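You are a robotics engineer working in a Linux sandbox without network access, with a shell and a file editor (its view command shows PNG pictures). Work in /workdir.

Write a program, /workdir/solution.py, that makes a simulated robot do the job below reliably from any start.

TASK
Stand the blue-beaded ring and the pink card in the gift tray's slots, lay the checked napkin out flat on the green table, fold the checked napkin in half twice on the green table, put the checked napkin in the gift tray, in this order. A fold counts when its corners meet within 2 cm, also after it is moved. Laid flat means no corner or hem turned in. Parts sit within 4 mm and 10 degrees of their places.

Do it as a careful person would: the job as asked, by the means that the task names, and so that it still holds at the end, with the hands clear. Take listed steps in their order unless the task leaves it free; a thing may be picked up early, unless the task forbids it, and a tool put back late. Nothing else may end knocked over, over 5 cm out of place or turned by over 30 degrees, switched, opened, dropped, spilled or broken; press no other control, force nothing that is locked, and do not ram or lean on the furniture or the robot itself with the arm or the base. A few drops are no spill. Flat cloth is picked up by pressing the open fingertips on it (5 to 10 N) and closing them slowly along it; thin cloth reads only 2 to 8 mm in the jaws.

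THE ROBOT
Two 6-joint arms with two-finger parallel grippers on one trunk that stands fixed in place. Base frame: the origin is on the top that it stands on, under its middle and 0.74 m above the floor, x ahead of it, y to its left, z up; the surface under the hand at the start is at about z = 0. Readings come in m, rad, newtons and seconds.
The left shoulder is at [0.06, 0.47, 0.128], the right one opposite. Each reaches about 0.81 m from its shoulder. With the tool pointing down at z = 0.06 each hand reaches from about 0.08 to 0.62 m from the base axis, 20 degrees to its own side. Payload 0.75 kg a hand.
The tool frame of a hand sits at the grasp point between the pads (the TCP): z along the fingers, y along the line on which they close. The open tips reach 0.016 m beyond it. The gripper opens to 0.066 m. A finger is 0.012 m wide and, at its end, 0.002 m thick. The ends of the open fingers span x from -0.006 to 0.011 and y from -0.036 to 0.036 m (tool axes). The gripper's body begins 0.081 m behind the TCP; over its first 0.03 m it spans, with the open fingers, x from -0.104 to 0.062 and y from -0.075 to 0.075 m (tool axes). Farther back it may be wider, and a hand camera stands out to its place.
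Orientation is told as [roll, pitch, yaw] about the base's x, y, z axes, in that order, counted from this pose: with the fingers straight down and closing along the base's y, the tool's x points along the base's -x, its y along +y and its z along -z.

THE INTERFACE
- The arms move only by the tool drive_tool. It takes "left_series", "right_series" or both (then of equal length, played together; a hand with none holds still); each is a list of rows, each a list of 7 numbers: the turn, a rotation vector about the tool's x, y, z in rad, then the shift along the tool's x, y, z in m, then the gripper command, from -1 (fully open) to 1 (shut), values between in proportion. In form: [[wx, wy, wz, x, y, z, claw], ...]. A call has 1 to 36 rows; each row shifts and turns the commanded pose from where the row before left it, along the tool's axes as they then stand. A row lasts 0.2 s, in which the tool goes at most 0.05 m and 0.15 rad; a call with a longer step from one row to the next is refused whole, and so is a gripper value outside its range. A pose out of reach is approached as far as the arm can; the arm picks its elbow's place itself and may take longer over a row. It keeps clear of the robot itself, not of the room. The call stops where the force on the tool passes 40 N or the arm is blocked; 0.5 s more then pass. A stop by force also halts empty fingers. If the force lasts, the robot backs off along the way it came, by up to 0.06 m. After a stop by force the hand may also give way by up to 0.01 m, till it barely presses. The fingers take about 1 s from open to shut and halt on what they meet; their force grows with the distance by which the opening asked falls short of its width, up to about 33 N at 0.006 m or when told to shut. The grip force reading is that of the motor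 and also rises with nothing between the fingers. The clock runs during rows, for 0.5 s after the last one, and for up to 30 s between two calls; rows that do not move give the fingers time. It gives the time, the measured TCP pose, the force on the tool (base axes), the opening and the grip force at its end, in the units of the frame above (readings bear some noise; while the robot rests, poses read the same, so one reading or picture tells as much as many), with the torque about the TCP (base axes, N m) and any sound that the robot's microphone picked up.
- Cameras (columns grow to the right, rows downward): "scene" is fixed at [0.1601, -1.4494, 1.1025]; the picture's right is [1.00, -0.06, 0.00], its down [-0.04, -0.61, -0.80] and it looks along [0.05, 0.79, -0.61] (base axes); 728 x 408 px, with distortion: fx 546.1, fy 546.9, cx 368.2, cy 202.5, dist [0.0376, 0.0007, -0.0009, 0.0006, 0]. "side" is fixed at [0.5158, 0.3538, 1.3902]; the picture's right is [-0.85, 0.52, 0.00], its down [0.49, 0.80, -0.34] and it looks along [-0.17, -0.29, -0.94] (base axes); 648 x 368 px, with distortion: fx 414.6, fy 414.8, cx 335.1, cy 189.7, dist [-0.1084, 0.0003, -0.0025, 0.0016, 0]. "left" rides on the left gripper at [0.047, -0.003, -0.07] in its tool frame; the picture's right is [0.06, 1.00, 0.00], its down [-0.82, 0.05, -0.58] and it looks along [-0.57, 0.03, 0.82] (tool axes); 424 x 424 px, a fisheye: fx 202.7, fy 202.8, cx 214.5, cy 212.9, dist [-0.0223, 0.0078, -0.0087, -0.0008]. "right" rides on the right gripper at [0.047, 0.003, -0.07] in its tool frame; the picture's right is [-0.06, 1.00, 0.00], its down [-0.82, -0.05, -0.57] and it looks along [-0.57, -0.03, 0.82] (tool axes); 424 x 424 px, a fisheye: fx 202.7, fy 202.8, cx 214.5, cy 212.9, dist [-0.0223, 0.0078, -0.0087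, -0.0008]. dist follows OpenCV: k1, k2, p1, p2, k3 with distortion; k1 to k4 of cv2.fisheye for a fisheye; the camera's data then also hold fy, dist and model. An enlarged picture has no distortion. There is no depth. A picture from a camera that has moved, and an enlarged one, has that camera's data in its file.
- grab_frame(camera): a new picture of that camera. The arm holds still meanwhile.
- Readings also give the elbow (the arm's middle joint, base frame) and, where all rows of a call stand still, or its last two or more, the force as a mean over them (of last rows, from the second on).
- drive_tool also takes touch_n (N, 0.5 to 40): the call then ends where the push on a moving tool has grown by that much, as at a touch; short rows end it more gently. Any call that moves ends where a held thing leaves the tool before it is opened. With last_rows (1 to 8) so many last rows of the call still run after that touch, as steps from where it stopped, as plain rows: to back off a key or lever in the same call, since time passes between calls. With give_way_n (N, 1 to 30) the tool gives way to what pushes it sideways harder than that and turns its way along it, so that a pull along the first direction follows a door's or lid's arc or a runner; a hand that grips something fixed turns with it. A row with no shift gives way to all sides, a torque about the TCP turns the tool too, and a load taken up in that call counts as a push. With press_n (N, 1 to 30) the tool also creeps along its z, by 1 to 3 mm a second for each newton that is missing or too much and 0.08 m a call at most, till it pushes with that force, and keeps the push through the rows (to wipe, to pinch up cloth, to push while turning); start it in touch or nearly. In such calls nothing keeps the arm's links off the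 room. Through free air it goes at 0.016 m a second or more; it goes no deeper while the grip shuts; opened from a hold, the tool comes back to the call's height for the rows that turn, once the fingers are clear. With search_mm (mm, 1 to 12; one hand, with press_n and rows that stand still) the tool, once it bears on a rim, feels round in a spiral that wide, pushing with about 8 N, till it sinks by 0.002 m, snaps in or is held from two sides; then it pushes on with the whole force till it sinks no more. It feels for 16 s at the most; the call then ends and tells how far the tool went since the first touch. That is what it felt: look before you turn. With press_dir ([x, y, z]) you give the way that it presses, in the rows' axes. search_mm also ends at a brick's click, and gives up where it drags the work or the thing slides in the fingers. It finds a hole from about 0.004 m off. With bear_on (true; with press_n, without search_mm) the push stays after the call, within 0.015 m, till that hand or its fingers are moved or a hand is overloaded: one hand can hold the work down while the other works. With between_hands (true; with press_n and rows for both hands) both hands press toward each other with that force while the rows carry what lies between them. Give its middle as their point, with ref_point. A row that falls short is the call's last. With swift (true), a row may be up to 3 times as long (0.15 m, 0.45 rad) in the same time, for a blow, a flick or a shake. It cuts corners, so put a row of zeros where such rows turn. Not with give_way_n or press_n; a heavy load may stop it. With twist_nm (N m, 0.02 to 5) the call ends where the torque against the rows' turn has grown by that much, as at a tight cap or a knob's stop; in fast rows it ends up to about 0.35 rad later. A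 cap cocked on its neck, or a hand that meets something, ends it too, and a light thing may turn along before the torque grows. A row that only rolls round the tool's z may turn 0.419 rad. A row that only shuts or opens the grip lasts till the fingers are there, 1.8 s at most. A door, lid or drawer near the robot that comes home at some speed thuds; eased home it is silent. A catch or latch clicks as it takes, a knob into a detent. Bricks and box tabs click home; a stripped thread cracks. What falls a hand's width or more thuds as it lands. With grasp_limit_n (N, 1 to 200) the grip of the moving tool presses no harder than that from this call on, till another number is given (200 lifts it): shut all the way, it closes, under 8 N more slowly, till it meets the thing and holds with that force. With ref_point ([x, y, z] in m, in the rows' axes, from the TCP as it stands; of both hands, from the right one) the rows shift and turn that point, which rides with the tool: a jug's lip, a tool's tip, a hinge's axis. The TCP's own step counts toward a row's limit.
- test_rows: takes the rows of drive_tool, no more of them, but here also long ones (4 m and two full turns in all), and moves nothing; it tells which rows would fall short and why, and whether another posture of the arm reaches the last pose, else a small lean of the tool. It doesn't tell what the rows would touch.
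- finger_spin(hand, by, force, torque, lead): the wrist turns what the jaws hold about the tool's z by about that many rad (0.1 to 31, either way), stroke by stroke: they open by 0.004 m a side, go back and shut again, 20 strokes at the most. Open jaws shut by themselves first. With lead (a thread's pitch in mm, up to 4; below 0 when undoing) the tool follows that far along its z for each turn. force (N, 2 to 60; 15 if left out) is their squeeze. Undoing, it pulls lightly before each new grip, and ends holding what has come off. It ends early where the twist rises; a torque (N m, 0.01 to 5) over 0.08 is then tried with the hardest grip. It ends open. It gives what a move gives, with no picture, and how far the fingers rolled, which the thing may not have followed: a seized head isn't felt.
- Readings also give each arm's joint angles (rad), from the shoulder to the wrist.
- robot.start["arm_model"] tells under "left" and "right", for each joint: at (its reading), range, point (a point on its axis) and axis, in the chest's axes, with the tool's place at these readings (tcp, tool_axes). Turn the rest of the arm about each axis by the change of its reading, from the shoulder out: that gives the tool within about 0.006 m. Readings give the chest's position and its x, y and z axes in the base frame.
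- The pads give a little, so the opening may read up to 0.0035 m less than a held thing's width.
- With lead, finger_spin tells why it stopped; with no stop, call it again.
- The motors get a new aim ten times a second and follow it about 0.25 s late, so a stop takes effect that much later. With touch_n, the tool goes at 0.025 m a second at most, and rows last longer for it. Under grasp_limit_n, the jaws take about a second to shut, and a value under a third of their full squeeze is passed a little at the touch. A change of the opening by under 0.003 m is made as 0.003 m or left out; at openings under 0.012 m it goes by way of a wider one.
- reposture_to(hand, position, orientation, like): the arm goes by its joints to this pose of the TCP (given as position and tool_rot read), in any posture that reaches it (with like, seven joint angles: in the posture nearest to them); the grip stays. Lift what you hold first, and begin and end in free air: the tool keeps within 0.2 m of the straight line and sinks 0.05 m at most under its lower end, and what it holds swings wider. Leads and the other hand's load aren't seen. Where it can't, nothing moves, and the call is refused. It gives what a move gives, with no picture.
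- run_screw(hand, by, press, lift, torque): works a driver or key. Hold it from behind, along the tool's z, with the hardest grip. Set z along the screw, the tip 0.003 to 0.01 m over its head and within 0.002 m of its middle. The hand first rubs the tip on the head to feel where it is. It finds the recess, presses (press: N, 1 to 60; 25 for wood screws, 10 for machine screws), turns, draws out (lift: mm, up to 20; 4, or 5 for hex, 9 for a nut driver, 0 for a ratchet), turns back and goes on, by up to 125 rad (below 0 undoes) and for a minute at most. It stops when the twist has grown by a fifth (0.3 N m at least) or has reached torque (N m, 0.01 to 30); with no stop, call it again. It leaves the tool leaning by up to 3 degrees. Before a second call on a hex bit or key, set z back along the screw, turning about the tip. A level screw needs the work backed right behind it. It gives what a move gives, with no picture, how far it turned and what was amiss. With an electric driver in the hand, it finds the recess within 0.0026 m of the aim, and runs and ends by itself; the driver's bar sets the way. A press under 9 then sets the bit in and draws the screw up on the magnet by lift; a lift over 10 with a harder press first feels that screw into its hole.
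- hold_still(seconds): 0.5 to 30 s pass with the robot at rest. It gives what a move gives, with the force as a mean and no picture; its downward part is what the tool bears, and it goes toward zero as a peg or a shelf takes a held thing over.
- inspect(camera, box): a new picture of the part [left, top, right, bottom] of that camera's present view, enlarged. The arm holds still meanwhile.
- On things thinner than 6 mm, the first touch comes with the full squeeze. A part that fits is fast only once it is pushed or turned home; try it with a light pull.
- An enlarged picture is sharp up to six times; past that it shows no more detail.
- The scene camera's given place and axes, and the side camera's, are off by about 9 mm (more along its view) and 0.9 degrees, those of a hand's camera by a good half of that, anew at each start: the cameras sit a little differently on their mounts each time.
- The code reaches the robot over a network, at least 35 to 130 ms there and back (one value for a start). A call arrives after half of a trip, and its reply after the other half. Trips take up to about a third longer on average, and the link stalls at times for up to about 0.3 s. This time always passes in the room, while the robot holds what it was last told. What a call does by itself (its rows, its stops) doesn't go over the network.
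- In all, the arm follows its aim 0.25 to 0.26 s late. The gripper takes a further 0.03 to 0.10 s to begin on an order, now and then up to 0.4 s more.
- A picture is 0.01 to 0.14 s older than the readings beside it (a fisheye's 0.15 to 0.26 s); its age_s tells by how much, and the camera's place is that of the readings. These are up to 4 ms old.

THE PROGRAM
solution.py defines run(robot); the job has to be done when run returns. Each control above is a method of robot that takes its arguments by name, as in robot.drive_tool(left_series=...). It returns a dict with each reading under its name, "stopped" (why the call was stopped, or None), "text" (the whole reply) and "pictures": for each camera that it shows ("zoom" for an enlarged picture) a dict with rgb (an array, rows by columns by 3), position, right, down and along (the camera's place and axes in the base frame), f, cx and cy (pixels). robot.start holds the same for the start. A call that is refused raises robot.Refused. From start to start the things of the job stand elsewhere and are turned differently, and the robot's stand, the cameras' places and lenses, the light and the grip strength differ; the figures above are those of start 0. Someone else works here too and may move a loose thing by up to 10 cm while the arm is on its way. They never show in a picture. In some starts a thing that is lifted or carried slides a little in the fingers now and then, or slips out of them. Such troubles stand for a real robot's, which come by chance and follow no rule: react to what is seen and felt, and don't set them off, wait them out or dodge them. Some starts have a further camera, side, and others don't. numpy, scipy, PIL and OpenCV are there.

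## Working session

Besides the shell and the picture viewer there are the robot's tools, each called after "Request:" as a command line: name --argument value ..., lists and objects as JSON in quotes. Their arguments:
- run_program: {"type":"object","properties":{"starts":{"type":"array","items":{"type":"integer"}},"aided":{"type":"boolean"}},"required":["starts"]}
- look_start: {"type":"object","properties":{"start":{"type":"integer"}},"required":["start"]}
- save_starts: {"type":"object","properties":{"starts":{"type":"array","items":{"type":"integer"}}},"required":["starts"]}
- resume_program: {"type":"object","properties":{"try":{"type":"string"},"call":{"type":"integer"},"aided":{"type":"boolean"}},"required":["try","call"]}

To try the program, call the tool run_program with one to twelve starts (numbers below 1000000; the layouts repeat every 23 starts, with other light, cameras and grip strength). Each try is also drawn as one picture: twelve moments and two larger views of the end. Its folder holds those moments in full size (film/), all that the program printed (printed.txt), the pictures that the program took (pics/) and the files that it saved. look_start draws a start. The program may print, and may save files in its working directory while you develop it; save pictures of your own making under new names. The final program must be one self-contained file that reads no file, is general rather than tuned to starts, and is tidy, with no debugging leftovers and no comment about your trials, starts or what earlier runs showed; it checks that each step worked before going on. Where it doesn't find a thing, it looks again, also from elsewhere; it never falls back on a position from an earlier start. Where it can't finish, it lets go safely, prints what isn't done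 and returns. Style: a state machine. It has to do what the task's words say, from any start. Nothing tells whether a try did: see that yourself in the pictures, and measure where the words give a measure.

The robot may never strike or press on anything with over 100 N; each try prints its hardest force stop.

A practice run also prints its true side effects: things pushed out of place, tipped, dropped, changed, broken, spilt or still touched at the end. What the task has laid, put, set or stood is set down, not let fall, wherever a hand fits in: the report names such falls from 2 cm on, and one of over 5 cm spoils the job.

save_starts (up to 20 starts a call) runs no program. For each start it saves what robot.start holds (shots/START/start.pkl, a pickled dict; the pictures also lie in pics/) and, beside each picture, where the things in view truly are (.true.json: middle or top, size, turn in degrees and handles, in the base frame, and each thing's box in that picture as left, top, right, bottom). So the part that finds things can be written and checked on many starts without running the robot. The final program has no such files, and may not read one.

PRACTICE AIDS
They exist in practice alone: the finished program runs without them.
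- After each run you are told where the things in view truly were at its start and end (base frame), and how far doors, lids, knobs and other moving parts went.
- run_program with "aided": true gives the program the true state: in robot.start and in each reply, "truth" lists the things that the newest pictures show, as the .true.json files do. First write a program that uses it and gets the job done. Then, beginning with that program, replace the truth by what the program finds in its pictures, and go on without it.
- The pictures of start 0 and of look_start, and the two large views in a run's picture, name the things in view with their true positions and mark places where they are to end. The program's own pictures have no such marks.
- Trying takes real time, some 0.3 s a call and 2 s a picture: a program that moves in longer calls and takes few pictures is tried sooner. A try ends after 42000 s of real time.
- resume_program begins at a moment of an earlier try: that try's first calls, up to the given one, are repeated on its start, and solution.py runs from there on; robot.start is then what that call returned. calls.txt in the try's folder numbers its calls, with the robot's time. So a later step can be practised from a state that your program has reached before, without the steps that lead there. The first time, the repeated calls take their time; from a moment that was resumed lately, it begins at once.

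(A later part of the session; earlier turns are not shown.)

```bash
cd /workdir && cat src/i_job.py src/f_map.py
```

```text
from h_parts import *

# ---------------------------------------------------------------------------- the job

BENCH_SIDE = np.array([0.19, 0.26, 0.0])        # round here the things are looked for first

# A state may be entered so often, a search in vain counting thrice. After a trouble in it, the job goes on in
# its fallback state.
State = namedtuple("State", "visits fallback")
STATES = {"survey": State(3, "survey"),
          "ring": State(14, "ring"),
          "card": State(10, "card"),
          "check_card": State(5, "check_card"),
          "stand_back": State(5, "stand_back"),
          "clear_table": State(4, "clear_table"),
          "inspect_napkin": State(130, "inspect_napkin"),
          "flatten": State(45, "inspect_napkin"),
          "mend_napkin": State(60, "inspect_napkin"),
          "first_fold": State(10, "inspect_napkin"),
          "place_napkin": State(30, "inspect_napkin"),
          "to_edge": State(16, "inspect_napkin"),
          "second_fold": State(20, "inspect_napkin"),
          "stow_napkin": State(6, "inspect_napkin"),
          "block_back": State(5, "block_back")}
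STEPS = ["stand the ring in its slot", "stand the card in its slot", "lay the napkin out flat",
         "fold the napkin twice", "put the napkin in the tray"]


class Job:
    """The job as a state machine. Each state is a method that does a step and returns the next state."""

    def __init__(self, robot):
        self.body = Body(robot)
        self.room, self.left, self.right = self.body.room, self.body.left, self.body.right
        self.visits = Counter()
        self.done = 0               # of the STEPS
        self.unsure = set()         # things to look for anew before they are handled
        self.tray = None            # its x, y and yaw
        self.napkin = BENCH         # where it was last seen or laid
        self.top = None             # its last view
        self.corners = None         # of its outline, when that is neat
        self.folds = 0              # begun since it last lay flat
        self.facing = X             # the way that its open edge faces, or else its last fold
        self.used = []              # places of the last pinches
        self.flaws = []             # of the napkin, when it lies nearly open
        self.mended = []            # the flaws that were worked on since the last lay

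    def run(self, state="survey"):
        while state and self.visits[state] < STATES[state].visits:
            self.visits[state] += 1
            LOG('state', state)
            try:
                state = getattr(self, state)()
            except (Trouble, self.body.robot.Refused) as trouble:
                print(f"{state}: {trouble}")
                LOG('trouble', trouble)
                self.visits[state] += 2 * isinstance(trouble, Unseen)
                self.recover(trouble)
                state = STATES[state].fallback
        self.finish()

    # ------------------------------------------------------------------------ states

    def survey(self):
        """Calibrate the arms and their cameras on the table and the tray, and find the things."""
        body, room = self.body, self.room
        for arm in body.arms:
            body.synchronise(arm)
        pictures = survey(body, 0.02 * (self.visits["survey"] - 1))
        tray = guess_tray(pictures)
        if tray is None:
            raise Trouble("the tray is not in view")
        table, tray, miss = calibrate(body.arms, pictures, tray)
        LOG('calibrated', table, tray, miss)
        if miss > 0.6:
            raise Trouble("the pictures don't agree")
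        room.table = table
        self.note_tray(tray)
        body.greens = {arm: np.median([p.green for p in pictures if p.arm is arm], axis=0) for arm in body.arms}
        pictures = [picture for picture in pictures if picture.arm is self.left]
        for name in ("ring", "full stand", "block"):
            frame = spot(room, name, pictures, BENCH_SIDE, 0.5)
            if frame is None:
                find(body, name, BENCH_SIDE)
            else:
                note_place(room, name, frame)
        room.boxes.pop("napkin", None)
        heap = TopView(pictures, room, 0.02)
        centre, size, degrees = cv2.minAreaRect(heap.outline[:, :2].astype(np.float32))
        self.napkin = heap.middle
        room.boxes["napkin"] = Box(at_height(centre, 0), np.radians(degrees), size, 0.08)
        return "ring"

    def ring(self):
        """One move of the ring: onto its foot, to the right hand, or into its slot."""
        body, slot = self.body, self.slot("ring")
        frame, places = self.locate("ring"), hand_over_places(self.room, "ring")
        if has_fallen(frame):
            arms = sorted(body.arms, key=lambda arm: norm(frame.p - arm.shoulder))
            if not any(bring(body, arm, "fallen ring", places) for arm in arms):
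                raise Trouble("the fallen ring is out of reach")
            return "ring"
        slot = None if self.is_far(frame) else slot_in(body, self.right, "ring", slot)
        if slot is None:
            if not any(bring(body, self.left, name, places) for name in ("ring", "cornered ring")):
                raise Trouble("the ring is out of reach")
            return "ring"
        seen = measure(body, self.right, "ring", shifted(slot, SLOT_FLOOR * Z), LOOSE)
        if seen is None:
            raise Trouble("the ring is not in its slot")
        note_place(self.room, "ring", seen)
        if not is_seated(seen, slot):
            return "ring"
        self.done = 1
        return "card"

    def card(self):
        """One move of the card: in its stand to the right hand, or from there into its slot."""
        body, slot = self.body, self.slot("card")
        far = self.right.cargo is None and self.is_far(self.locate("card"))
        if not far and slot_in(body, self.right, "card", slot):
            return "check_card"
        if not bring(body, self.left, "full stand", hand_over_places(self.room, "stand")):
            nudge_stand(body, self.left)
        return "card"

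    def check_card(self):
        slot = self.slot("card")
        seen = card_in_slot(self.body, self.right, slot)
        if seen is None:
            raise Unseen("the card is not in its slot")
        if not is_seated(seen, slot):
            retake_card(self.body, self.right, seen)
            return "card"
        self.done = 2
        return "stand_back"

    def stand_back(self):
        return "clear_table" if self.put_back("stand") else "stand_back"

    def clear_table(self):
        """Move the ring's block aside if the napkin would sweep over it."""
        self.unsure.add("block")
        frame = self.locate("block")
        if box_distance(WORK, rectangle(frame.p, bearing(frame.R[:, 0]), BLOCK.size, 0.0)).min() < 0.005:
            if not any(bring(self.body, arm, "block", places_aside(self.room, frame)) for arm in self.body.arms):
                raise Trouble("the block is out of reach")
            return "clear_table"
        del self.room.boxes["napkin"]
        return "inspect_napkin"

    def inspect_napkin(self):
        """See how the napkin lies, and go on from there."""
        top = self.top = see_napkin(self.body, self.napkin)
        self.napkin, quad = top.middle, top.quad()
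        folds = folds_of(quad)
        LOG('napkin', top, folds)
        if self.folds == 2 and lies_in(top, self.room.boxes["bed"]):
            self.done = 5
            return "block_back"
        self.flaws = top.flaws()
        LOG('flaws', self.flaws)
        if self.flaws:
            folds = None if self.flaws[0].size > 0.005 else 0
        if folds is None or folds > self.folds or box_distance(WORK, top.middle) > 0.03 * folds:
            self.done = 2
            return "mend_napkin" if self.flaws and folds is None and len(self.mended) < 9 else "flatten"
        self.done, self.corners = 3 + folds // 2, quad.corners
        if folds == 0:
            return "first_fold"
        near, far = top.across(self.facing)
        self.facing, (centre, facing) = unit(near - far), self.station()
        if norm((near + far)[:2] / 2 - centre[:2]) > 0.045 or norm(self.facing - facing) > 0.25:
            return "place_napkin"
        return "to_edge" if folds == 1 else "stow_napkin"

    def flatten(self):
        """Spread the napkin by the likeliest hem; if it lies in a heap or shows none, trail it out by a corner."""
        body, top, used = self.body, self.top, self.used
        self.folds, self.mended = 0, []
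        hems = [hem._replace(merit=hem.merit - 0.3 * sum(staleness(grip.p, used) for grip in hem.grips))
                for hem in (top.hems() if self.visits["flatten"] > 1 else [])]
        for hem in sorted(hems, key=lambda hem: -hem.merit)[:10]:
            lay = hem.merit > 0.45 and plan_spread(body, hem, top.middle)
            if lay:
                LOG('hem', hem)
                self.used = used[-4:] + [grip.p for grip in hem.grips]
                spread(body, lay, hem)
                self.used, self.napkin = [arm.pose.p for arm in body.arms], BENCH
                return "inspect_napkin"
        poses, path = plan_trail(body, top, used)
        LOG('trail', poses)
        self.used = used[-4:] + [pose.p for pose in poses.values()]
        pinch(body, poses)
        self.napkin = BENCH
        body.follow(path, step=0.033, free=False, skip=["bed"])
        release(body, list(poses))
        self.used = []
        return "inspect_napkin"

    def mend_napkin(self):
        """Work on the worst flaw that the hands can get at. Where one kind of cure has failed, the other is tried."""
        for flaw in self.flaws:
            tried = [old.tucked for old in self.mended if norm(old.p - flaw.p) < 0.05]
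            if tried[-1:] == [flaw.tucked] and flaw.size > 0.008:
                flaw = flaw._replace(tucked=not flaw.tucked)
            plan = flaw.size > 0.0035 and len(tried) < 4 and plan_mend(self.body, self.top, flaw)
            if plan:
                LOG('flaw', flaw, plan)
                self.mended.append(flaw)
                mend(self.body, flaw, *plan)
                return "inspect_napkin"
        return "flatten"

    def first_fold(self):
        self.folds = 0
        fold_first(self.body, self.corners)
        self.folds, self.facing, self.napkin = 1, X, BENCH
        return "inspect_napkin"

    def place_napkin(self):
        """Slide the folded napkin round to where it is handy for its next step."""
        centre, facing = self.station()
        turn = wrap(bearing(facing) - bearing(self.facing))
        self.slide_napkin([(centre, turn / np.ceil(abs(turn) / 1.65))])
        return "inspect_napkin"

    def to_edge(self):
        """Slide the halved napkin on, till one end hangs over the table's near edge."""
        *passes, last = [(centre, wrap(angle - np.pi / 2 - bearing(self.facing))) for centre, angle in lane(self.room)]
        self.slide_napkin([stop for stop in passes if stop[0][0] < self.corners[:, 0].mean() - 0.06] + [last])
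        return "second_fold"

    def second_fold(self):
        top = TopView(overview(self.body, self.napkin + 0.07 * X), self.room, 0.004)
        LOG('napkin', top, 'edge')
        corners = half_at_edge(top, self.napkin, np.cross(Z, self.facing))
        if corners is None:
            return "inspect_napkin"
        self.corners, self.facing = corners, unit(corners[0] - corners[3])
        if abs(overhang(self.room, corners)[1] - OVERHANG) > 0.009:
            return "to_edge"
        fold_second(self.body, corners)
        self.folds, self.facing = 2, np.cross(self.facing, Z)
        self.napkin = corners.mean(0) - SIDE / 4 * self.facing
        return "inspect_napkin"

    def stow_napkin(self):
        self.note_tray(find_tray(self.body, self.tray))
        bed = self.room.boxes["bed"]
        stow(self.body, self.corners, self.facing, bed)
        self.napkin = bed.centre
        return "inspect_napkin"

    def block_back(self):
        return None if self.put_back("block") else "block_back"

    # ------------------------------------------------------------------------ helpers of the states

    def note_tray(self, tray):
        self.tray = tray
        self.room.boxes.update({name: in_tray(tray, box) for name, box in TRAY_PARTS.items()})

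    def slot(self, name):
        if "tray" in self.unsure:
            self.note_tray(find_tray(self.body, self.tray))
            self.unsure.remove("tray")
        return frame_of(in_tray(self.tray, SLOTTED[name]))

    def locate(self, name):
        """A thing's frame; after a trouble it is looked for anew."""
        place = ITEMS[name].place
        if place in self.unsure:
            find(self.body, name, self.room.frames[place].p)
            self.unsure.remove(place)
        return self.room.frames[place]

    def is_far(self, frame):
        """Whether a thing is better brought nearer than taken by the right hand where it stands."""
        return norm((frame.p - self.right.shoulder)[:2]) > 0.6

    def is_home(self, name):
        home = self.room.homes.get(name)
        off = home and compose(inverse(home), self.room.frames[name])
        return home is None or (norm(off.p) < 0.043 and off.R[0, 0] > 0.94)

    def put_back(self, name):
        """Stand a block where it was first grasped, or as near as a hand gets; tells whether it is seen there."""
        if not self.is_home(name):
            self.locate(name)
            goals = places_near(self.room.homes[name])
            arm = next((arm for arm in self.body.arms if bring(self.body, arm, name, goals)), None)
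            seen = arm and measure(self.body, arm, name, self.room.frames[name])
            if not seen:
                raise Trouble(f"the {name} is not back in its place")
            note_place(self.room, name, seen)
        return self.is_home(name)

    def station(self):
        """Where the folded napkin is to lie for its next step, and the way that it is to face."""
        bed = self.room.boxes["bed"]
        toward = heading(bed.yaw - np.pi / 2)
        centre, angle = lane(self.room)[0]
        return (centre, heading(angle - np.pi / 2)) if self.folds == 1 else (bed.centre - 0.36 * toward, toward)

    def slide_napkin(self, stops):
        """Slide the folded napkin through places of its middle, each with a turn; a half takes both hands."""
        middle, along = self.corners.mean(0), np.cross(Z, self.facing)
        if self.folds == 1:
            along *= np.sign(along @ (Y + X))
            grips = {arm: Grip(middle + 0.105 * arm.side * along, bearing(along)) for arm in self.body.arms}
        else:
            grips = {self.right: Grip(middle, bearing(along))}
        slide(self.body, grips, stops, TOUCH + 0.003 * self.folds)
        self.napkin, self.facing = stops[-1][0], rot(stops[-1][1] * Z) @ self.facing

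    def attempt(self, action, *arguments):
        """Do something that may fail without further harm; tells whether it worked."""
        try:
< truncated lines 320-376 >
...w far it stays from each corner.
Quad = namedtuple("Quad", "corners sides strays cuts")
Flaw = namedtuple("Flaw", "size p outward tucked")                      # so much cloth is missing there, or slack
Hem = namedtuple("Hem", "merit grips inward length kind")


def blur(values, width, order=0):
    return ndimage.gaussian_filter(values * 1.0, width, order)


def detail(image, mask):
    """An image less its local mean, within a mask."""
    return (image - blur(image * mask, 5) / np.maximum(blur(mask, 5), 1e-3)) * mask


def checks(pattern):
    """For each cell a number whose angle is four times that of the checks, and whose size is up to one."""
    saddle = blur(pattern, 2, (0, 2)) - blur(pattern, 2, (2, 0)) + 2j * blur(pattern, 2, (1, 1))
    return (pattern != 0) * saddle ** 2 / np.maximum(blur(np.abs(saddle) ** 2, 4), 1e-4)


def fit_line(points):
    """A point on the line through these points, and its direction from the first toward the last."""
    direction = np.linalg.svd(points - points.mean(0), full_matrices=False)[2][0]
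    return points.mean(0), direction * np.sign(direction @ (points[-1] - points[0]))


def crossing(first, second):
    (a, u), (b, v) = first, second
    return a + u * np.cross(b - a, v)[2] / np.cross(u, v)[2]


class TopView:
    """The napkin as several pictures show it, laid onto a grid at the height of a level."""

    CELL = 0.002

    def __init__(self, pictures, room, level=0.002, centre=(0.33, 0.02), size=(0.88, 1.25)):
        self.origin = at_height(np.asarray(centre[:2]) - np.asarray(size) / 2, level)
        points = self.points(np.moveaxis(np.indices((np.array(size) / self.CELL).astype(int))[::-1], 0, -1))
        total, cloth, self.pattern, weave = (np.zeros(points.shape[:2], kind) for kind in (float, float, float, complex))
        bed = box_distance(room.boxes["bed"], points) < 0.005
        self.rgb = np.zeros(points.shape)  # dev
        for picture in pictures:
            view = picture.view()
            pixels = view.project(points)
            blue, red = sample(picture.blue, pixels), sample(picture.red, pixels)
            free = in_sight(picture, points) & (sample(picture.light, pixels) > 0.25)
            weight = np.minimum(ndimage.distance_transform_edt(free) / 10, 1) ** 2
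            for z in (0.015, 0.03):
                weight[free] *= room.distance(points[free] + (view.p - points[free]) * z / view.p[2], ["bed"]) > 0.004
            weight *= (view.p[2] / norm(points - view.p)) ** 4 / norm(points - view.p) ** 2
            share = np.clip((red + 0.5 * blue) / 0.195, 0, 1) * (blue > red)
            share[bed] = ndimage.binary_closing(blue - red > 0.25, np.ones((9, 9)))[bed]
            total += weight
            cloth += weight * share
            pattern = detail(blue - red, ndimage.binary_erosion(free & (share > 0.5)))
            self.pattern += weight ** 2 * pattern
            weave += weight * checks(pattern)
            self.rgb += weight[..., None] * np.stack([sample(picture.rgb[..., k], pixels) for k in range(3)], -1)  # dev
        seen = total > 0.02
        total = np.maximum(total, 1e-9)
        self.rgb /= total[..., None]  # dev
        self.share, self.weave, self.pattern = cloth / total, weave / total, self.pattern / total ** 2
        self.bare = ndimage.binary_dilation(seen & (self.share < 0.5), iterations=3) * 1.0
        free = (room.distance(points, ["bed"]) > 0.005 * ~bed) & (room.on_table(points) > 0)
        cloth = ndimage.binary_opening(seen & free & (self.share >= 0.5))
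        found = blobs(ndimage.binary_fill_holes(cloth), 500)
        if not found:
            raise Unseen("the napkin is not in view")
        self.mask = max(found, key=lambda blob: np.abs(self.weave[blob]).sum())
        self.depth = (ndimage.distance_transform_edt(self.mask) - 0.5) * self.CELL
        self.cloth = self.points(pixels_of(self.mask))
        self.area, self.middle = len(self.cloth) * self.CELL ** 2, self.cloth.mean(0)
        self.outline = self.trace()
        self.hidden = np.mean(sample(self.bare, self.cells(self.outline)) < 0.5)      # of the outline

    def points(self, cells):
        return self.origin + self.CELL * np.concatenate([cells[..., ::-1], 0 * cells[..., :1]], -1)

    def cells(self, points):
        return (np.asarray(points) - self.origin)[..., 1::-1] / self.CELL

    def trace(self):
        """Points round the napkin, a cell apart and counter-clockwise."""
        fine = cv2.resize(ndimage.gaussian_filter(self.mask.astype(np.float32), 0.7), None, fx=3, fy=3) > 0.5
        contour = max(cv2.findContours(fine.astype(np.uint8), cv2.RETR_EXTERNAL, cv2.CHAIN_APPROX_NONE)[0], key=len)
        points = ndimage.gaussian_filter1d(self.points((contour[:, 0] - 1) / 3), 2, axis=0, mode="wrap")
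        along = np.r_[0, np.cumsum(norm(np.diff(points, axis=0)))]
        return np.array([np.interp(np.arange(0, along[-1], self.CELL), along, c) for c in points.T]).T

    def at(self, index):
        return self.outline[np.asarray(index) % len(self.outline)]

    def grain(self, point, radius=0.018):
        """Bearing of the checks round a point, up to quarter turns, and how plain it is."""
        weave = self.weave[self.mask][norm(self.cloth - point) < radius]
        return -np.angle(weave.sum()) / 4, abs(weave.sum()) / max(np.abs(weave).sum(), 1e-9)

    def chart(self, places):
        """The axes of the checks, and where these places are on the cloth, to judge by the stripes on the way to them."""
        angle = self.grain(self.middle, 0.12)[0]
        axes = np.array([heading(angle), heading(angle + np.pi / 2)])
        rays = self.cells(np.linspace(self.middle, places, 120, axis=1))
        ahead = np.zeros((len(places), 2))
        for k, axis in enumerate(axes):
            stripes = np.zeros(self.mask.shape, complex)
            stripes[self.mask] = self.pattern[self.mask] * np.exp(-2j * np.pi * (self.cloth - self.middle) @ axis / CHECKS)
            ahead[:, k] = np.unwrap(np.angle(sample(blur(stripes, 3.5), rays)))[:, -1] / (2 * np.pi) * CHECKS
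        return axes, (places - self.middle) @ axes.T + ahead

    def flaws(self):
        """Where the napkin is turned in or slack, worst first; none if it is far from open."""
        axes, chart = self.chart(self.outline)
        chart = ndimage.median_filter(chart, (7, 1), mode="wrap")
        middles = CHECKS * np.arange(-2.5, 3)
        short = SIDE / 2 - np.abs(chart[..., None] - middles)
        chart -= middles[((np.abs(short) < 0.003).sum(0) - (short < -0.006).sum(0)).argmax(1)]
        hem = np.abs(wrap(SIDE / 2 - np.abs(chart).max(1), CHECKS)) < 0.0035
        flaws = []
        for mark in itertools.product((-1, -0.7, 0, 0.7, 1), repeat=2):
            way, mark = np.trunc(mark), SIDE / 2 * np.array(mark)
            if way.any():
                i, j = (norm(chart - end).argmin() for end in (mark, mark - SIDE * way))
                missing = norm(mark - chart[i]) - 0.004 * way.all()
                slack = norm(chart[i] - chart[j]) - norm(self.outline[i] - self.outline[j])
                if missing > 0.003:
                    tucked = hem[norm(self.outline - self.outline[i]) < max(0.6 * missing, 0.006)].mean() < 0.6
                    flaws.append(Flaw(missing, self.outline[i], unit(mark - chart[i]) @ axes, tucked))
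                else:
                    flaws.append(Flaw(0.5 * slack, self.outline[i], unit(way) @ axes, False))
        flaws.sort(key=lambda flaw: -flaw.size)
        self.hemmed = hem.mean()  # dev
        return flaws if hem.mean() > 0.55 and flaws[0].size < 0.065 and self.area > 0.8 * SIDE ** 2 else []

    def tip(self, near, ways):
        """The top layer's corner near a point, to judge by the stripes inside it, and the ways out over its two hems."""
        inside = (near - self.cloth) @ ways.T
        inside = np.abs(inside - 0.07).max(1) < 0.05
        places, pattern = self.cloth[inside] - near, self.pattern[self.mask][inside]
        axes = np.array([ways @ rot(turn * Z).T for turn in np.arange(-0.2, 0.2, 0.004)])
        stripes = np.exp(-2j * np.pi * axes @ places.T / CHECKS) @ pattern
        best = np.abs(stripes).sum(1).argmax()
        beyond = wrap((SIDE + CHECKS) / 2 - np.angle(stripes[best]) / (2 * np.pi) * CHECKS, CHECKS)
        self.plain = np.abs(stripes[best]) / max(np.abs(pattern).sum(), 1e-9), (pattern != 0).mean()  # dev
        return near + beyond @ axes[best], axes[best]

    def corners(self, span=13):
        """The outline's convex corners; true ones are square, with both sides along the checks."""
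        index = np.arange(len(self.outline))
        back, on = (unit(self.at(index + k * span) - self.at(index + k * 2)) for k in (-1, 1))
        turn = np.arctan2(np.cross(-back, on)[:, 2], (-back * on).sum(1))
        corners = []
        for i in np.flatnonzero((turn > 0.5) & (turn == ndimage.maximum_filter1d(turn, span, mode="wrap"))):
            sides = [fit_line(self.at(i + k * np.arange(3, span + 1))) for k in (-1, 1)]
            p, inward = crossing(*sides), unit(sides[0][1] + sides[1][1])
            p = p if norm(p - self.at(i)) < 0.008 else self.at(i)
            angle = np.arccos(np.clip(sides[0][1] @ sides[1][1], -1, 1))
            grain, plain = self.grain(p + 0.025 * inward)
            askew = abs(wrap(bearing(inward) + np.pi / 4 - grain, np.pi / 2))
            square = np.exp(-((angle - 1.52) / 0.35) ** 2 - (askew / 0.3) ** 2) * min(1, 0.4 + plain)
            pointed = 0.6 * np.clip((1.3 - angle) / 0.3, 0, 1)
            if sample(self.bare, self.cells(self.at(i + np.arange(-span, span + 1)))).min() > 0.5:
                corners.append(Corner(i, p, -inward, angle, max(square, pointed)))
        return corners

    def has_room(self, grip):
        """Whether both open fingertips would stand on the cloth."""
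        tips = [grip.p + a * (BITE / 2 + 0.003) * heading(grip.across) + b * 0.006 * heading(grip.across + np.pi / 2)
                for a in (1, -1) for b in (1, -1)]
        return sample(self.depth, self.cells(tips)).min() > 0.003

    def grip_at(self, run, kind):
        """The first grip of a kind that has room, from the start of a run of the outline on."""
        sense = np.sign(run[-1] - run[0])
        if kind == "side":
            sense, run = -sense, run[0] - sense * np.arange(35, 44)
        for i in run[{"across": 10, "hem": OFF[0], "corner": 14, "side": 0}[kind]:max(len(run) // 2, 9)]:
            along = fit_line(self.at(i + sense * np.arange(-8, 13)))[1]
            inward = sense * np.cross(Z, along)
            grip = {"across": Grip(self.at(i) + (BITE / 2 + 0.009) * inward, bearing(inward)),
                    "hem": Grip(self.at(i) + 0.013 * inward, bearing(along), -along),
                    "side": Grip(self.at(i) + 0.013 * inward, bearing(along)),
                    "corner": Grip(self.at(i) + 0.029 * inward, bearing(along - inward), -unit(along + inward))}[kind]
            if self.has_room(grip):
                return grip
        return None

    def straight_run(self, corner, sense, corners):
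        """The places of the outline from a corner on, for as long as it runs about straight."""
        run = corner.index + sense * np.arange(int(1.06 * SIDE / self.CELL))
        for end in range(20, len(run)):
            points = self.at(run[:end]) - corner.p
            if np.abs(np.cross(unit(points[-1]), points)[:, 2]).max() > 0.008 + 0.04 * norm(points[-1]):
                break
        last = [(k, other) for other in corners for k in range(max(20, end - 20), min(end + 5, len(run)))
                if (run[k] - other.index) % len(self.outline) == 0]
        return (run[:last[0][0] + 1], last[0][1].true) if last else (run[:end - 8], 0.0)

    def hems(self):
        """Straight stretches of the outline to spread the napkin by, the likeliest whole hems first."""
        corners, hems = self.corners(), []
        for corner, sense in itertools.product(corners, (1, -1)):
            run, true = self.straight_run(corner, sense, corners)
            a, b = self.at(run[[0, -1]])
            length = norm(b - a)
            if length < 0.12:
                continue
            inward = sense * np.cross(Z, unit(b - a))
            grains = [self.grain(p + 0.014 * inward, 0.015)[0] for p in self.at(run[6:-6:8])]
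            along = np.mean(np.abs(wrap(np.array(grains) - bearing(b - a), np.pi / 2)) < 0.3)
            merit = length / SIDE * (0.4 + along) + 0.5 * (corner.true + true) - 0.1 * inward[0]
            for kind, least, reach in (("across", 0.1, 0.024), ("hem", 0.16, max(0.034, OFF[0] * 0.002 + 0.004))):
                grips = [self.grip_at(ends, kind) for ends in (run, run[::-1])]
                if None not in grips and norm(grips[0].p - grips[1].p) > least:
                    short = sum(max(abs((grip.p - end) @ unit(b - a)) - reach, 0) for grip, end in zip(grips, (a, b)))
                    hems.append(Hem(merit - 6 * short + 3 * (kind != "across") * (length - 0.24), grips, inward, length, kind))
        return sorted(hems, key=lambda hem: -hem.merit)

    def quad(self):
        """Straight sides fitted to the outline."""
        corners = np.c_[cv2.boxPoints(cv2.minAreaRect(self.outline[:, :2].astype(np.float32))), [self.origin[2]] * 4]
        for _ in range(3):
            along = unit(np.roll(corners, -1, 0) - corners)
            off = np.abs(np.cross(along, self.outline[:, None] - corners)[..., 2])
            apart = norm(self.outline[:, None] - corners)
            inner = apart.min(1) > 0.012 + 1.4 * apart.min(0).clip(0, 0.03)[apart.argmin(1)]
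            points = [self.outline[inner & (off.argmin(1) == k)] for k in range(4)]
            if min(map(len, points)) < 10:
                return Quad(corners, np.zeros(4), 1.0, np.ones(4))
            sides = [fit_line(side) for side in points]
            corners = np.array([crossing(sides[k - 1], sides[k]) for k in range(4)])
        return Quad(corners, norm(np.roll(corners, -1, 0) - corners), off.min(1)[inner].max(),
                    norm(self.outline[:, None] - corners).min(0))

    def side(self, a, b):
        """The line that the outline follows near a stretch from a to b; None unless it is straight there."""
        along = (self.outline - a) @ unit(b - a)
        near = (np.abs(np.cross(unit(b - a), self.outline - a)[:, 2]) < 0.025) & (along > 0) & (along < norm(b - a))
        points = self.outline[near][np.argsort(along[near])]
        if len(points) < 0.8 * norm(b - a) / self.CELL:
            return None
        middle, direction = fit_line(points)
        return (middle, direction) if np.abs(np.cross(direction, points - middle)[:, 2]).max() < 0.007 else None

    def across(self, facing):
        """The middles of the side that about faces a way, and of the side opposite."""
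        corners = self.quad().corners
        middles = (corners + np.roll(corners, -1, 0)) / 2
        k = np.argmax(unit(middles - corners.mean(0)) @ facing)
        return middles[k], middles[k - 2]
```

```bash
cd /workdir && sed -n 255,430p src/g_cloth.py
```

```text
    for k in range(len(next(iter(ways.values()))) - 1):
        count = int(max(norm(way[k + 1][0] - way[k][0]) for way in ways.values()) / spacing) + 1
        for arm, way in ways.items():
            (a, u), (b, v) = way[k:k + 2]
            paths[arm] += [arm.upright(a + (b - a) * t, u + (v - u) * t, least) for t in np.arange(1, count + 1) / count]
    return paths


def staleness(point, used):
    """How near a point is to places where pinches led nowhere."""
    return sum(np.exp(-(norm((point - other)[:2]) / 0.035) ** 2) for other in used)


def trail_lines(body, arm):
    """Where the far corner of a trailed napkin may come to lie, and the way it is trailed; best first."""
    x, y, angle = np.array(list(itertools.product(np.arange(0.2, 0.56, 0.03), np.arange(-0.12, 0.13, 0.03),
                                                  np.arange(0, 2 * np.pi, 0.15)))).T
    tails, alongs = np.c_[x, y, 0 * x], np.c_[np.cos(angle), np.sin(angle), 0 * x]
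    covered = (tails[:, None] + np.array([0, 0.13, 0.13, 0.28, 0.28, 0.45])[:, None] * alongs[:, None]
               + np.array([0, 0.11, -0.11, 0.07, -0.07, 0])[:, None] * np.cross(Z, alongs)[:, None])
    cost = (20 * np.maximum(0.035 - body.room.distance(covered).min(1), 0)
            + 8 * np.maximum(norm((covered[:, -1] - arm.shoulder)[:, :2]) - 0.58, 0)
            + 8 * np.maximum(norm((tails - arm.shoulder)[:, :2]) - 0.55, 0)
            + 8 * np.maximum(0.15 - covered[..., 0].min(1), 0) + 4 * norm(tails + 0.08 * alongs - [0.31, 0, 0]))
    return [(tails[i], alongs[i]) for i in np.argsort(cost)[:3]]


def plan_trail(body, top, used):
    """A pinch, and a path that lifts the napkin by it and trails it out across the table."""
    lines = {arm: trail_lines(body, arm) for arm in body.arms}
    for corner in sorted(top.corners(), key=lambda corner: 0.15 * staleness(corner.p - 0.04 * corner.outward, used)
                         - norm(corner.p - top.middle) - 0.1 * corner.true):
        grips = (Grip(corner.p - bite * corner.outward, bearing(corner.outward) + turn)
                 for bite in np.arange(0.03, 0.09, 0.004) for turn in (np.pi / 2, 0))
        grip = next(filter(top.has_room, grips), None)
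        for arm in sorted(body.arms, key=lambda arm: norm(corner.p - arm.shoulder) - 0.2 * arm.side) if grip else ():
            for choice, (tail, along) in itertools.product(pinch_choices(body, arm, grip)[:6], lines[arm]):
                yaw = yaw_of(choice.pose.R)
                last = yaw + wrap(bearing(along) - bearing(corner.outward))
                over = at_height((grip.p + top.middle) / 2, 0.2)
                way = [(at_height(grip.p, 0.03), yaw), (over, yaw), (at_height(top.middle, 0.47), (3 * yaw + last) / 4),
                       (at_height(tail - 0.03 * along, 0.49), last), (at_height(tail + 0.03 * along, 0.4), last),
                       (at_height(tail + 0.4 * along, 0.03), last), (at_height(tail + 0.43 * along, TOUCH + 0.003), last)]
                path = carried({arm: way})
                try:
                    body.plan(path, {arm: choice.q}, 0.08, skip=["arms", "bed"])
                    return {arm: choice.pose}, path
                except NoWay:
                    continue
    raise Trouble("no corner of the napkin is within reach")


def last_of(plans):
    return {arm: plan[-1] for arm, plan in plans.items()}


class Lay:
    """Lifts the napkin by two points and lays it down behind the hands, which come down by a run toward the point edge.

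    So much cloth as hang is below them, and is dragged from its first touch on. A neat lay has a landing, and ends
    with the fingertips level."""

    def __init__(self, body, choices, middle, turn, edge, hang, run, landing, ways=None):
        self.body, self.edge, self.ahead, self.landing = body, edge, unit(run), landing
        self.poses = {arm: choice.pose for arm, choice in choices.items()}
        self.ways, self.turn = ways, turn
        check_nip(body, choices, DEEP_BITE, self.ways)
        left, right = (self.poses[arm].p for arm in body.arms)
        self.span, angle, start = norm(left - right), bearing(left - right), (left + right) / 2
        self.yaws = {arm: yaw_of(pose.R) - angle for arm, pose in self.poses.items()}
        self.square, high = angle + turn, 1.25 * hang + 0.025
        aloft = at_height(edge - 0.5 * run, high)
        self.up = [(start + 0.02 * Z, angle), (at_height((start + middle) / 2, 0.5 * hang), angle),
                   (at_height((middle + aloft) / 2, high - 0.05), angle + turn / 2), (aloft, self.square)]
        self.down = self.up[-1:] + [(at_height(edge - share * run, z), self.square) for share, z in (
            (0.88, high), (0.96, high - 0.01), (0.99, high - 0.025), (1.0, hang + 0.035), (0.985, hang + 0.029),
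            (0.95, hang + 0.023), (0.89, hang + 0.013), (0.65, 0.9 * hang), (0.42, 0.68 * hang), (0.2, 0.025 + 0.27 * hang))]
        plans = body.plan(self.abreast(self.up, self.span), {arm: choice.q for arm, choice in choices.items()}, 0.033)
        self.descent(self.span, last_of(plans))

    def abreast(self, stops, span):
        """Paths of both hands, a span apart, through a list of their middle and the bearing from right to left."""
        return carried({arm: [(middle + arm.side * span / 2 * heading(angle), self.yaws[arm] + angle)
                              for middle, angle in stops] for arm in self.body.arms}, np.interp(span, (0.16, 0.28), (0.55, 0.0)))

    def descent(self, span, starts):
        """Joint angles that lay the cloth down, and leave room for a stroke ahead."""
        body = self.body
        if not self.landing:
            return body.plan(self.abreast(self.down + [(self.edge + 0.018 * Z, self.square)], span), starts, 0.028)
        ends = {arm: level_choices(body, arm, self.edge + (TOUCH + 0.001) * Z + arm.side * span / 2 * heading(self.square),
                                   [self.yaws[arm] + self.square], [0.0]) for arm in body.arms}
        for _, choices in compatible(body, ends)[:4]:
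            lasts = {arm: [shifted(choice.pose, by * self.ahead - inside * arm.side * heading(self.square) + z * Z)
                           for by, inside, z in self.landing] for arm, choice in choices.items()}
            try:
                plans = body.plan({arm: path + lasts[arm][:1] for arm, path in self.abreast(self.down, span).items()}, starts, 0.028)
                lands = body.plan({arm: path[1:] for arm, path in lasts.items()}, last_of(plans), 0.01)
                body.plan({arm: [shifted(path[-1], 0.045 * self.ahead)] for arm, path in lasts.items()}, last_of(lands))
                return {arm: plans[arm] + lands[arm] for arm in plans}
            except NoWay:
                continue
        raise NoWay("the hands can't lay the napkin down there")

    def apart(self):
        return norm(self.body.left.pose.p - self.body.right.pose.p)

    def draw_taut(self, slack):
        """Part the hands by so much, or till the cloth holds them back; returns the span to keep."""
        for span in np.arange(self.span + 0.014, self.span + slack, 0.014):
            self.body.follow(self.abreast(self.up[-1:] * 2, span), step=0.004, free=False)
            if span - self.apart() > 0.008:
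                return self.apart()
        return self.span + slack

    def run(self, slack=0.002):
        body = self.body
        body.follow(self.abreast(self.up, self.span), step=0.033, rest=1)
        taut = self.draw_taut(slack)
        LOG('taut', self.span, taut, self)
        for span in (taut, (taut + self.span) / 2, self.span):
            try:
                body.run(self.descent(span, {arm: arm.goal for arm in body.arms}), rest=1, free=False)
                LOG('laid')
                return
            except NoWay:
                continue
        raise NoWay("the hands can't lay the napkin down there")


def first_lay(options):
    """The cheapest of several lays, given by cost and arguments, that the arms can carry out; or None."""
    for _, arguments in sorted(options, key=lambda option: option[0])[:20]:
        try:
            return Lay(*arguments)
        except NoWay:
            continue
    return None


def plan_spread(body, hem, middle):
    """A lay by a hem, with either hand at either of its ends; or None."""
    options, neat = [], hem.kind != "across" and norm(hem.grips[0].p - hem.grips[1].p) > 0.24
    grips = [grip._replace(p=grip.p - BITE / 2 * grip.outward) for grip in hem.grips]
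    inset, landing = LANDINGS[hem.kind if neat else "across"]
    for ends in (grips, grips[::-1]):
        turn = wrap(np.pi / 2 - bearing(ends[0].p - ends[1].p))
        ahead = -np.sign(X @ rot(turn * Z) @ hem.inward) * X
        if abs(turn) < 2.1:
            pairs = compatible(body, {arm: pinch_choices(body, arm, grip, [0] if neat else (0, 0.25, -0.25))[:14]
                                      for arm, grip in zip(body.arms, ends)})
            way = (BENCH + (0.145 - inset) * ahead, 0.28 - 0.7 * inset + 0.02 * ahead[0], (0.41 - inset) * ahead, landing,
                   {arm: grip.outward for arm, grip in zip(body.arms, ends)})
            options += [(cost + 0.3 * abs(turn) - ahead[0], (body, choices, middle, turn, *way)) for cost, choices in pairs[:10]]
    return first_lay(options)


def spread(body, lay, hem):
    """Lift the napkin by a hem, draw it taut and lay it out.

    After a neat lay, the fingers smooth the pinched places out as the jaws open."""
    pinch(body, lay.poses, BITE, lay.ways)
    lay.run(max(SIDE + 0.008 - hem.length, 0.004) if lay.landing else 1.1 * SIDE - lay.span)
    if not lay.landing:
        return release(body, body.arms)
    body.bear_down(body.arms, 4)
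    work_jaws(body, {arm: rot(lay.turn * Z) @ way if way.any() else lay.ahead for arm, way in lay.ways.items()}, BITE)
    LOG('cloth', 'opened')
    body.move({arm: shifted(arm.aim, 0.02 * lay.ahead) for arm in body.arms}, step=0.008, free=False)
    withdraw(body, body.arms)


def plan_mend(body, top, flaw):
    """The hand that is to work on a flaw, its path from the pinch or the start of its stroke on, and the other hand's pose."""
    out, aside = flaw.outward, np.cross(Z, flaw.outward)
    inset, bite = V.get('inset', 0.013), V.get('bite', 0.036)
```

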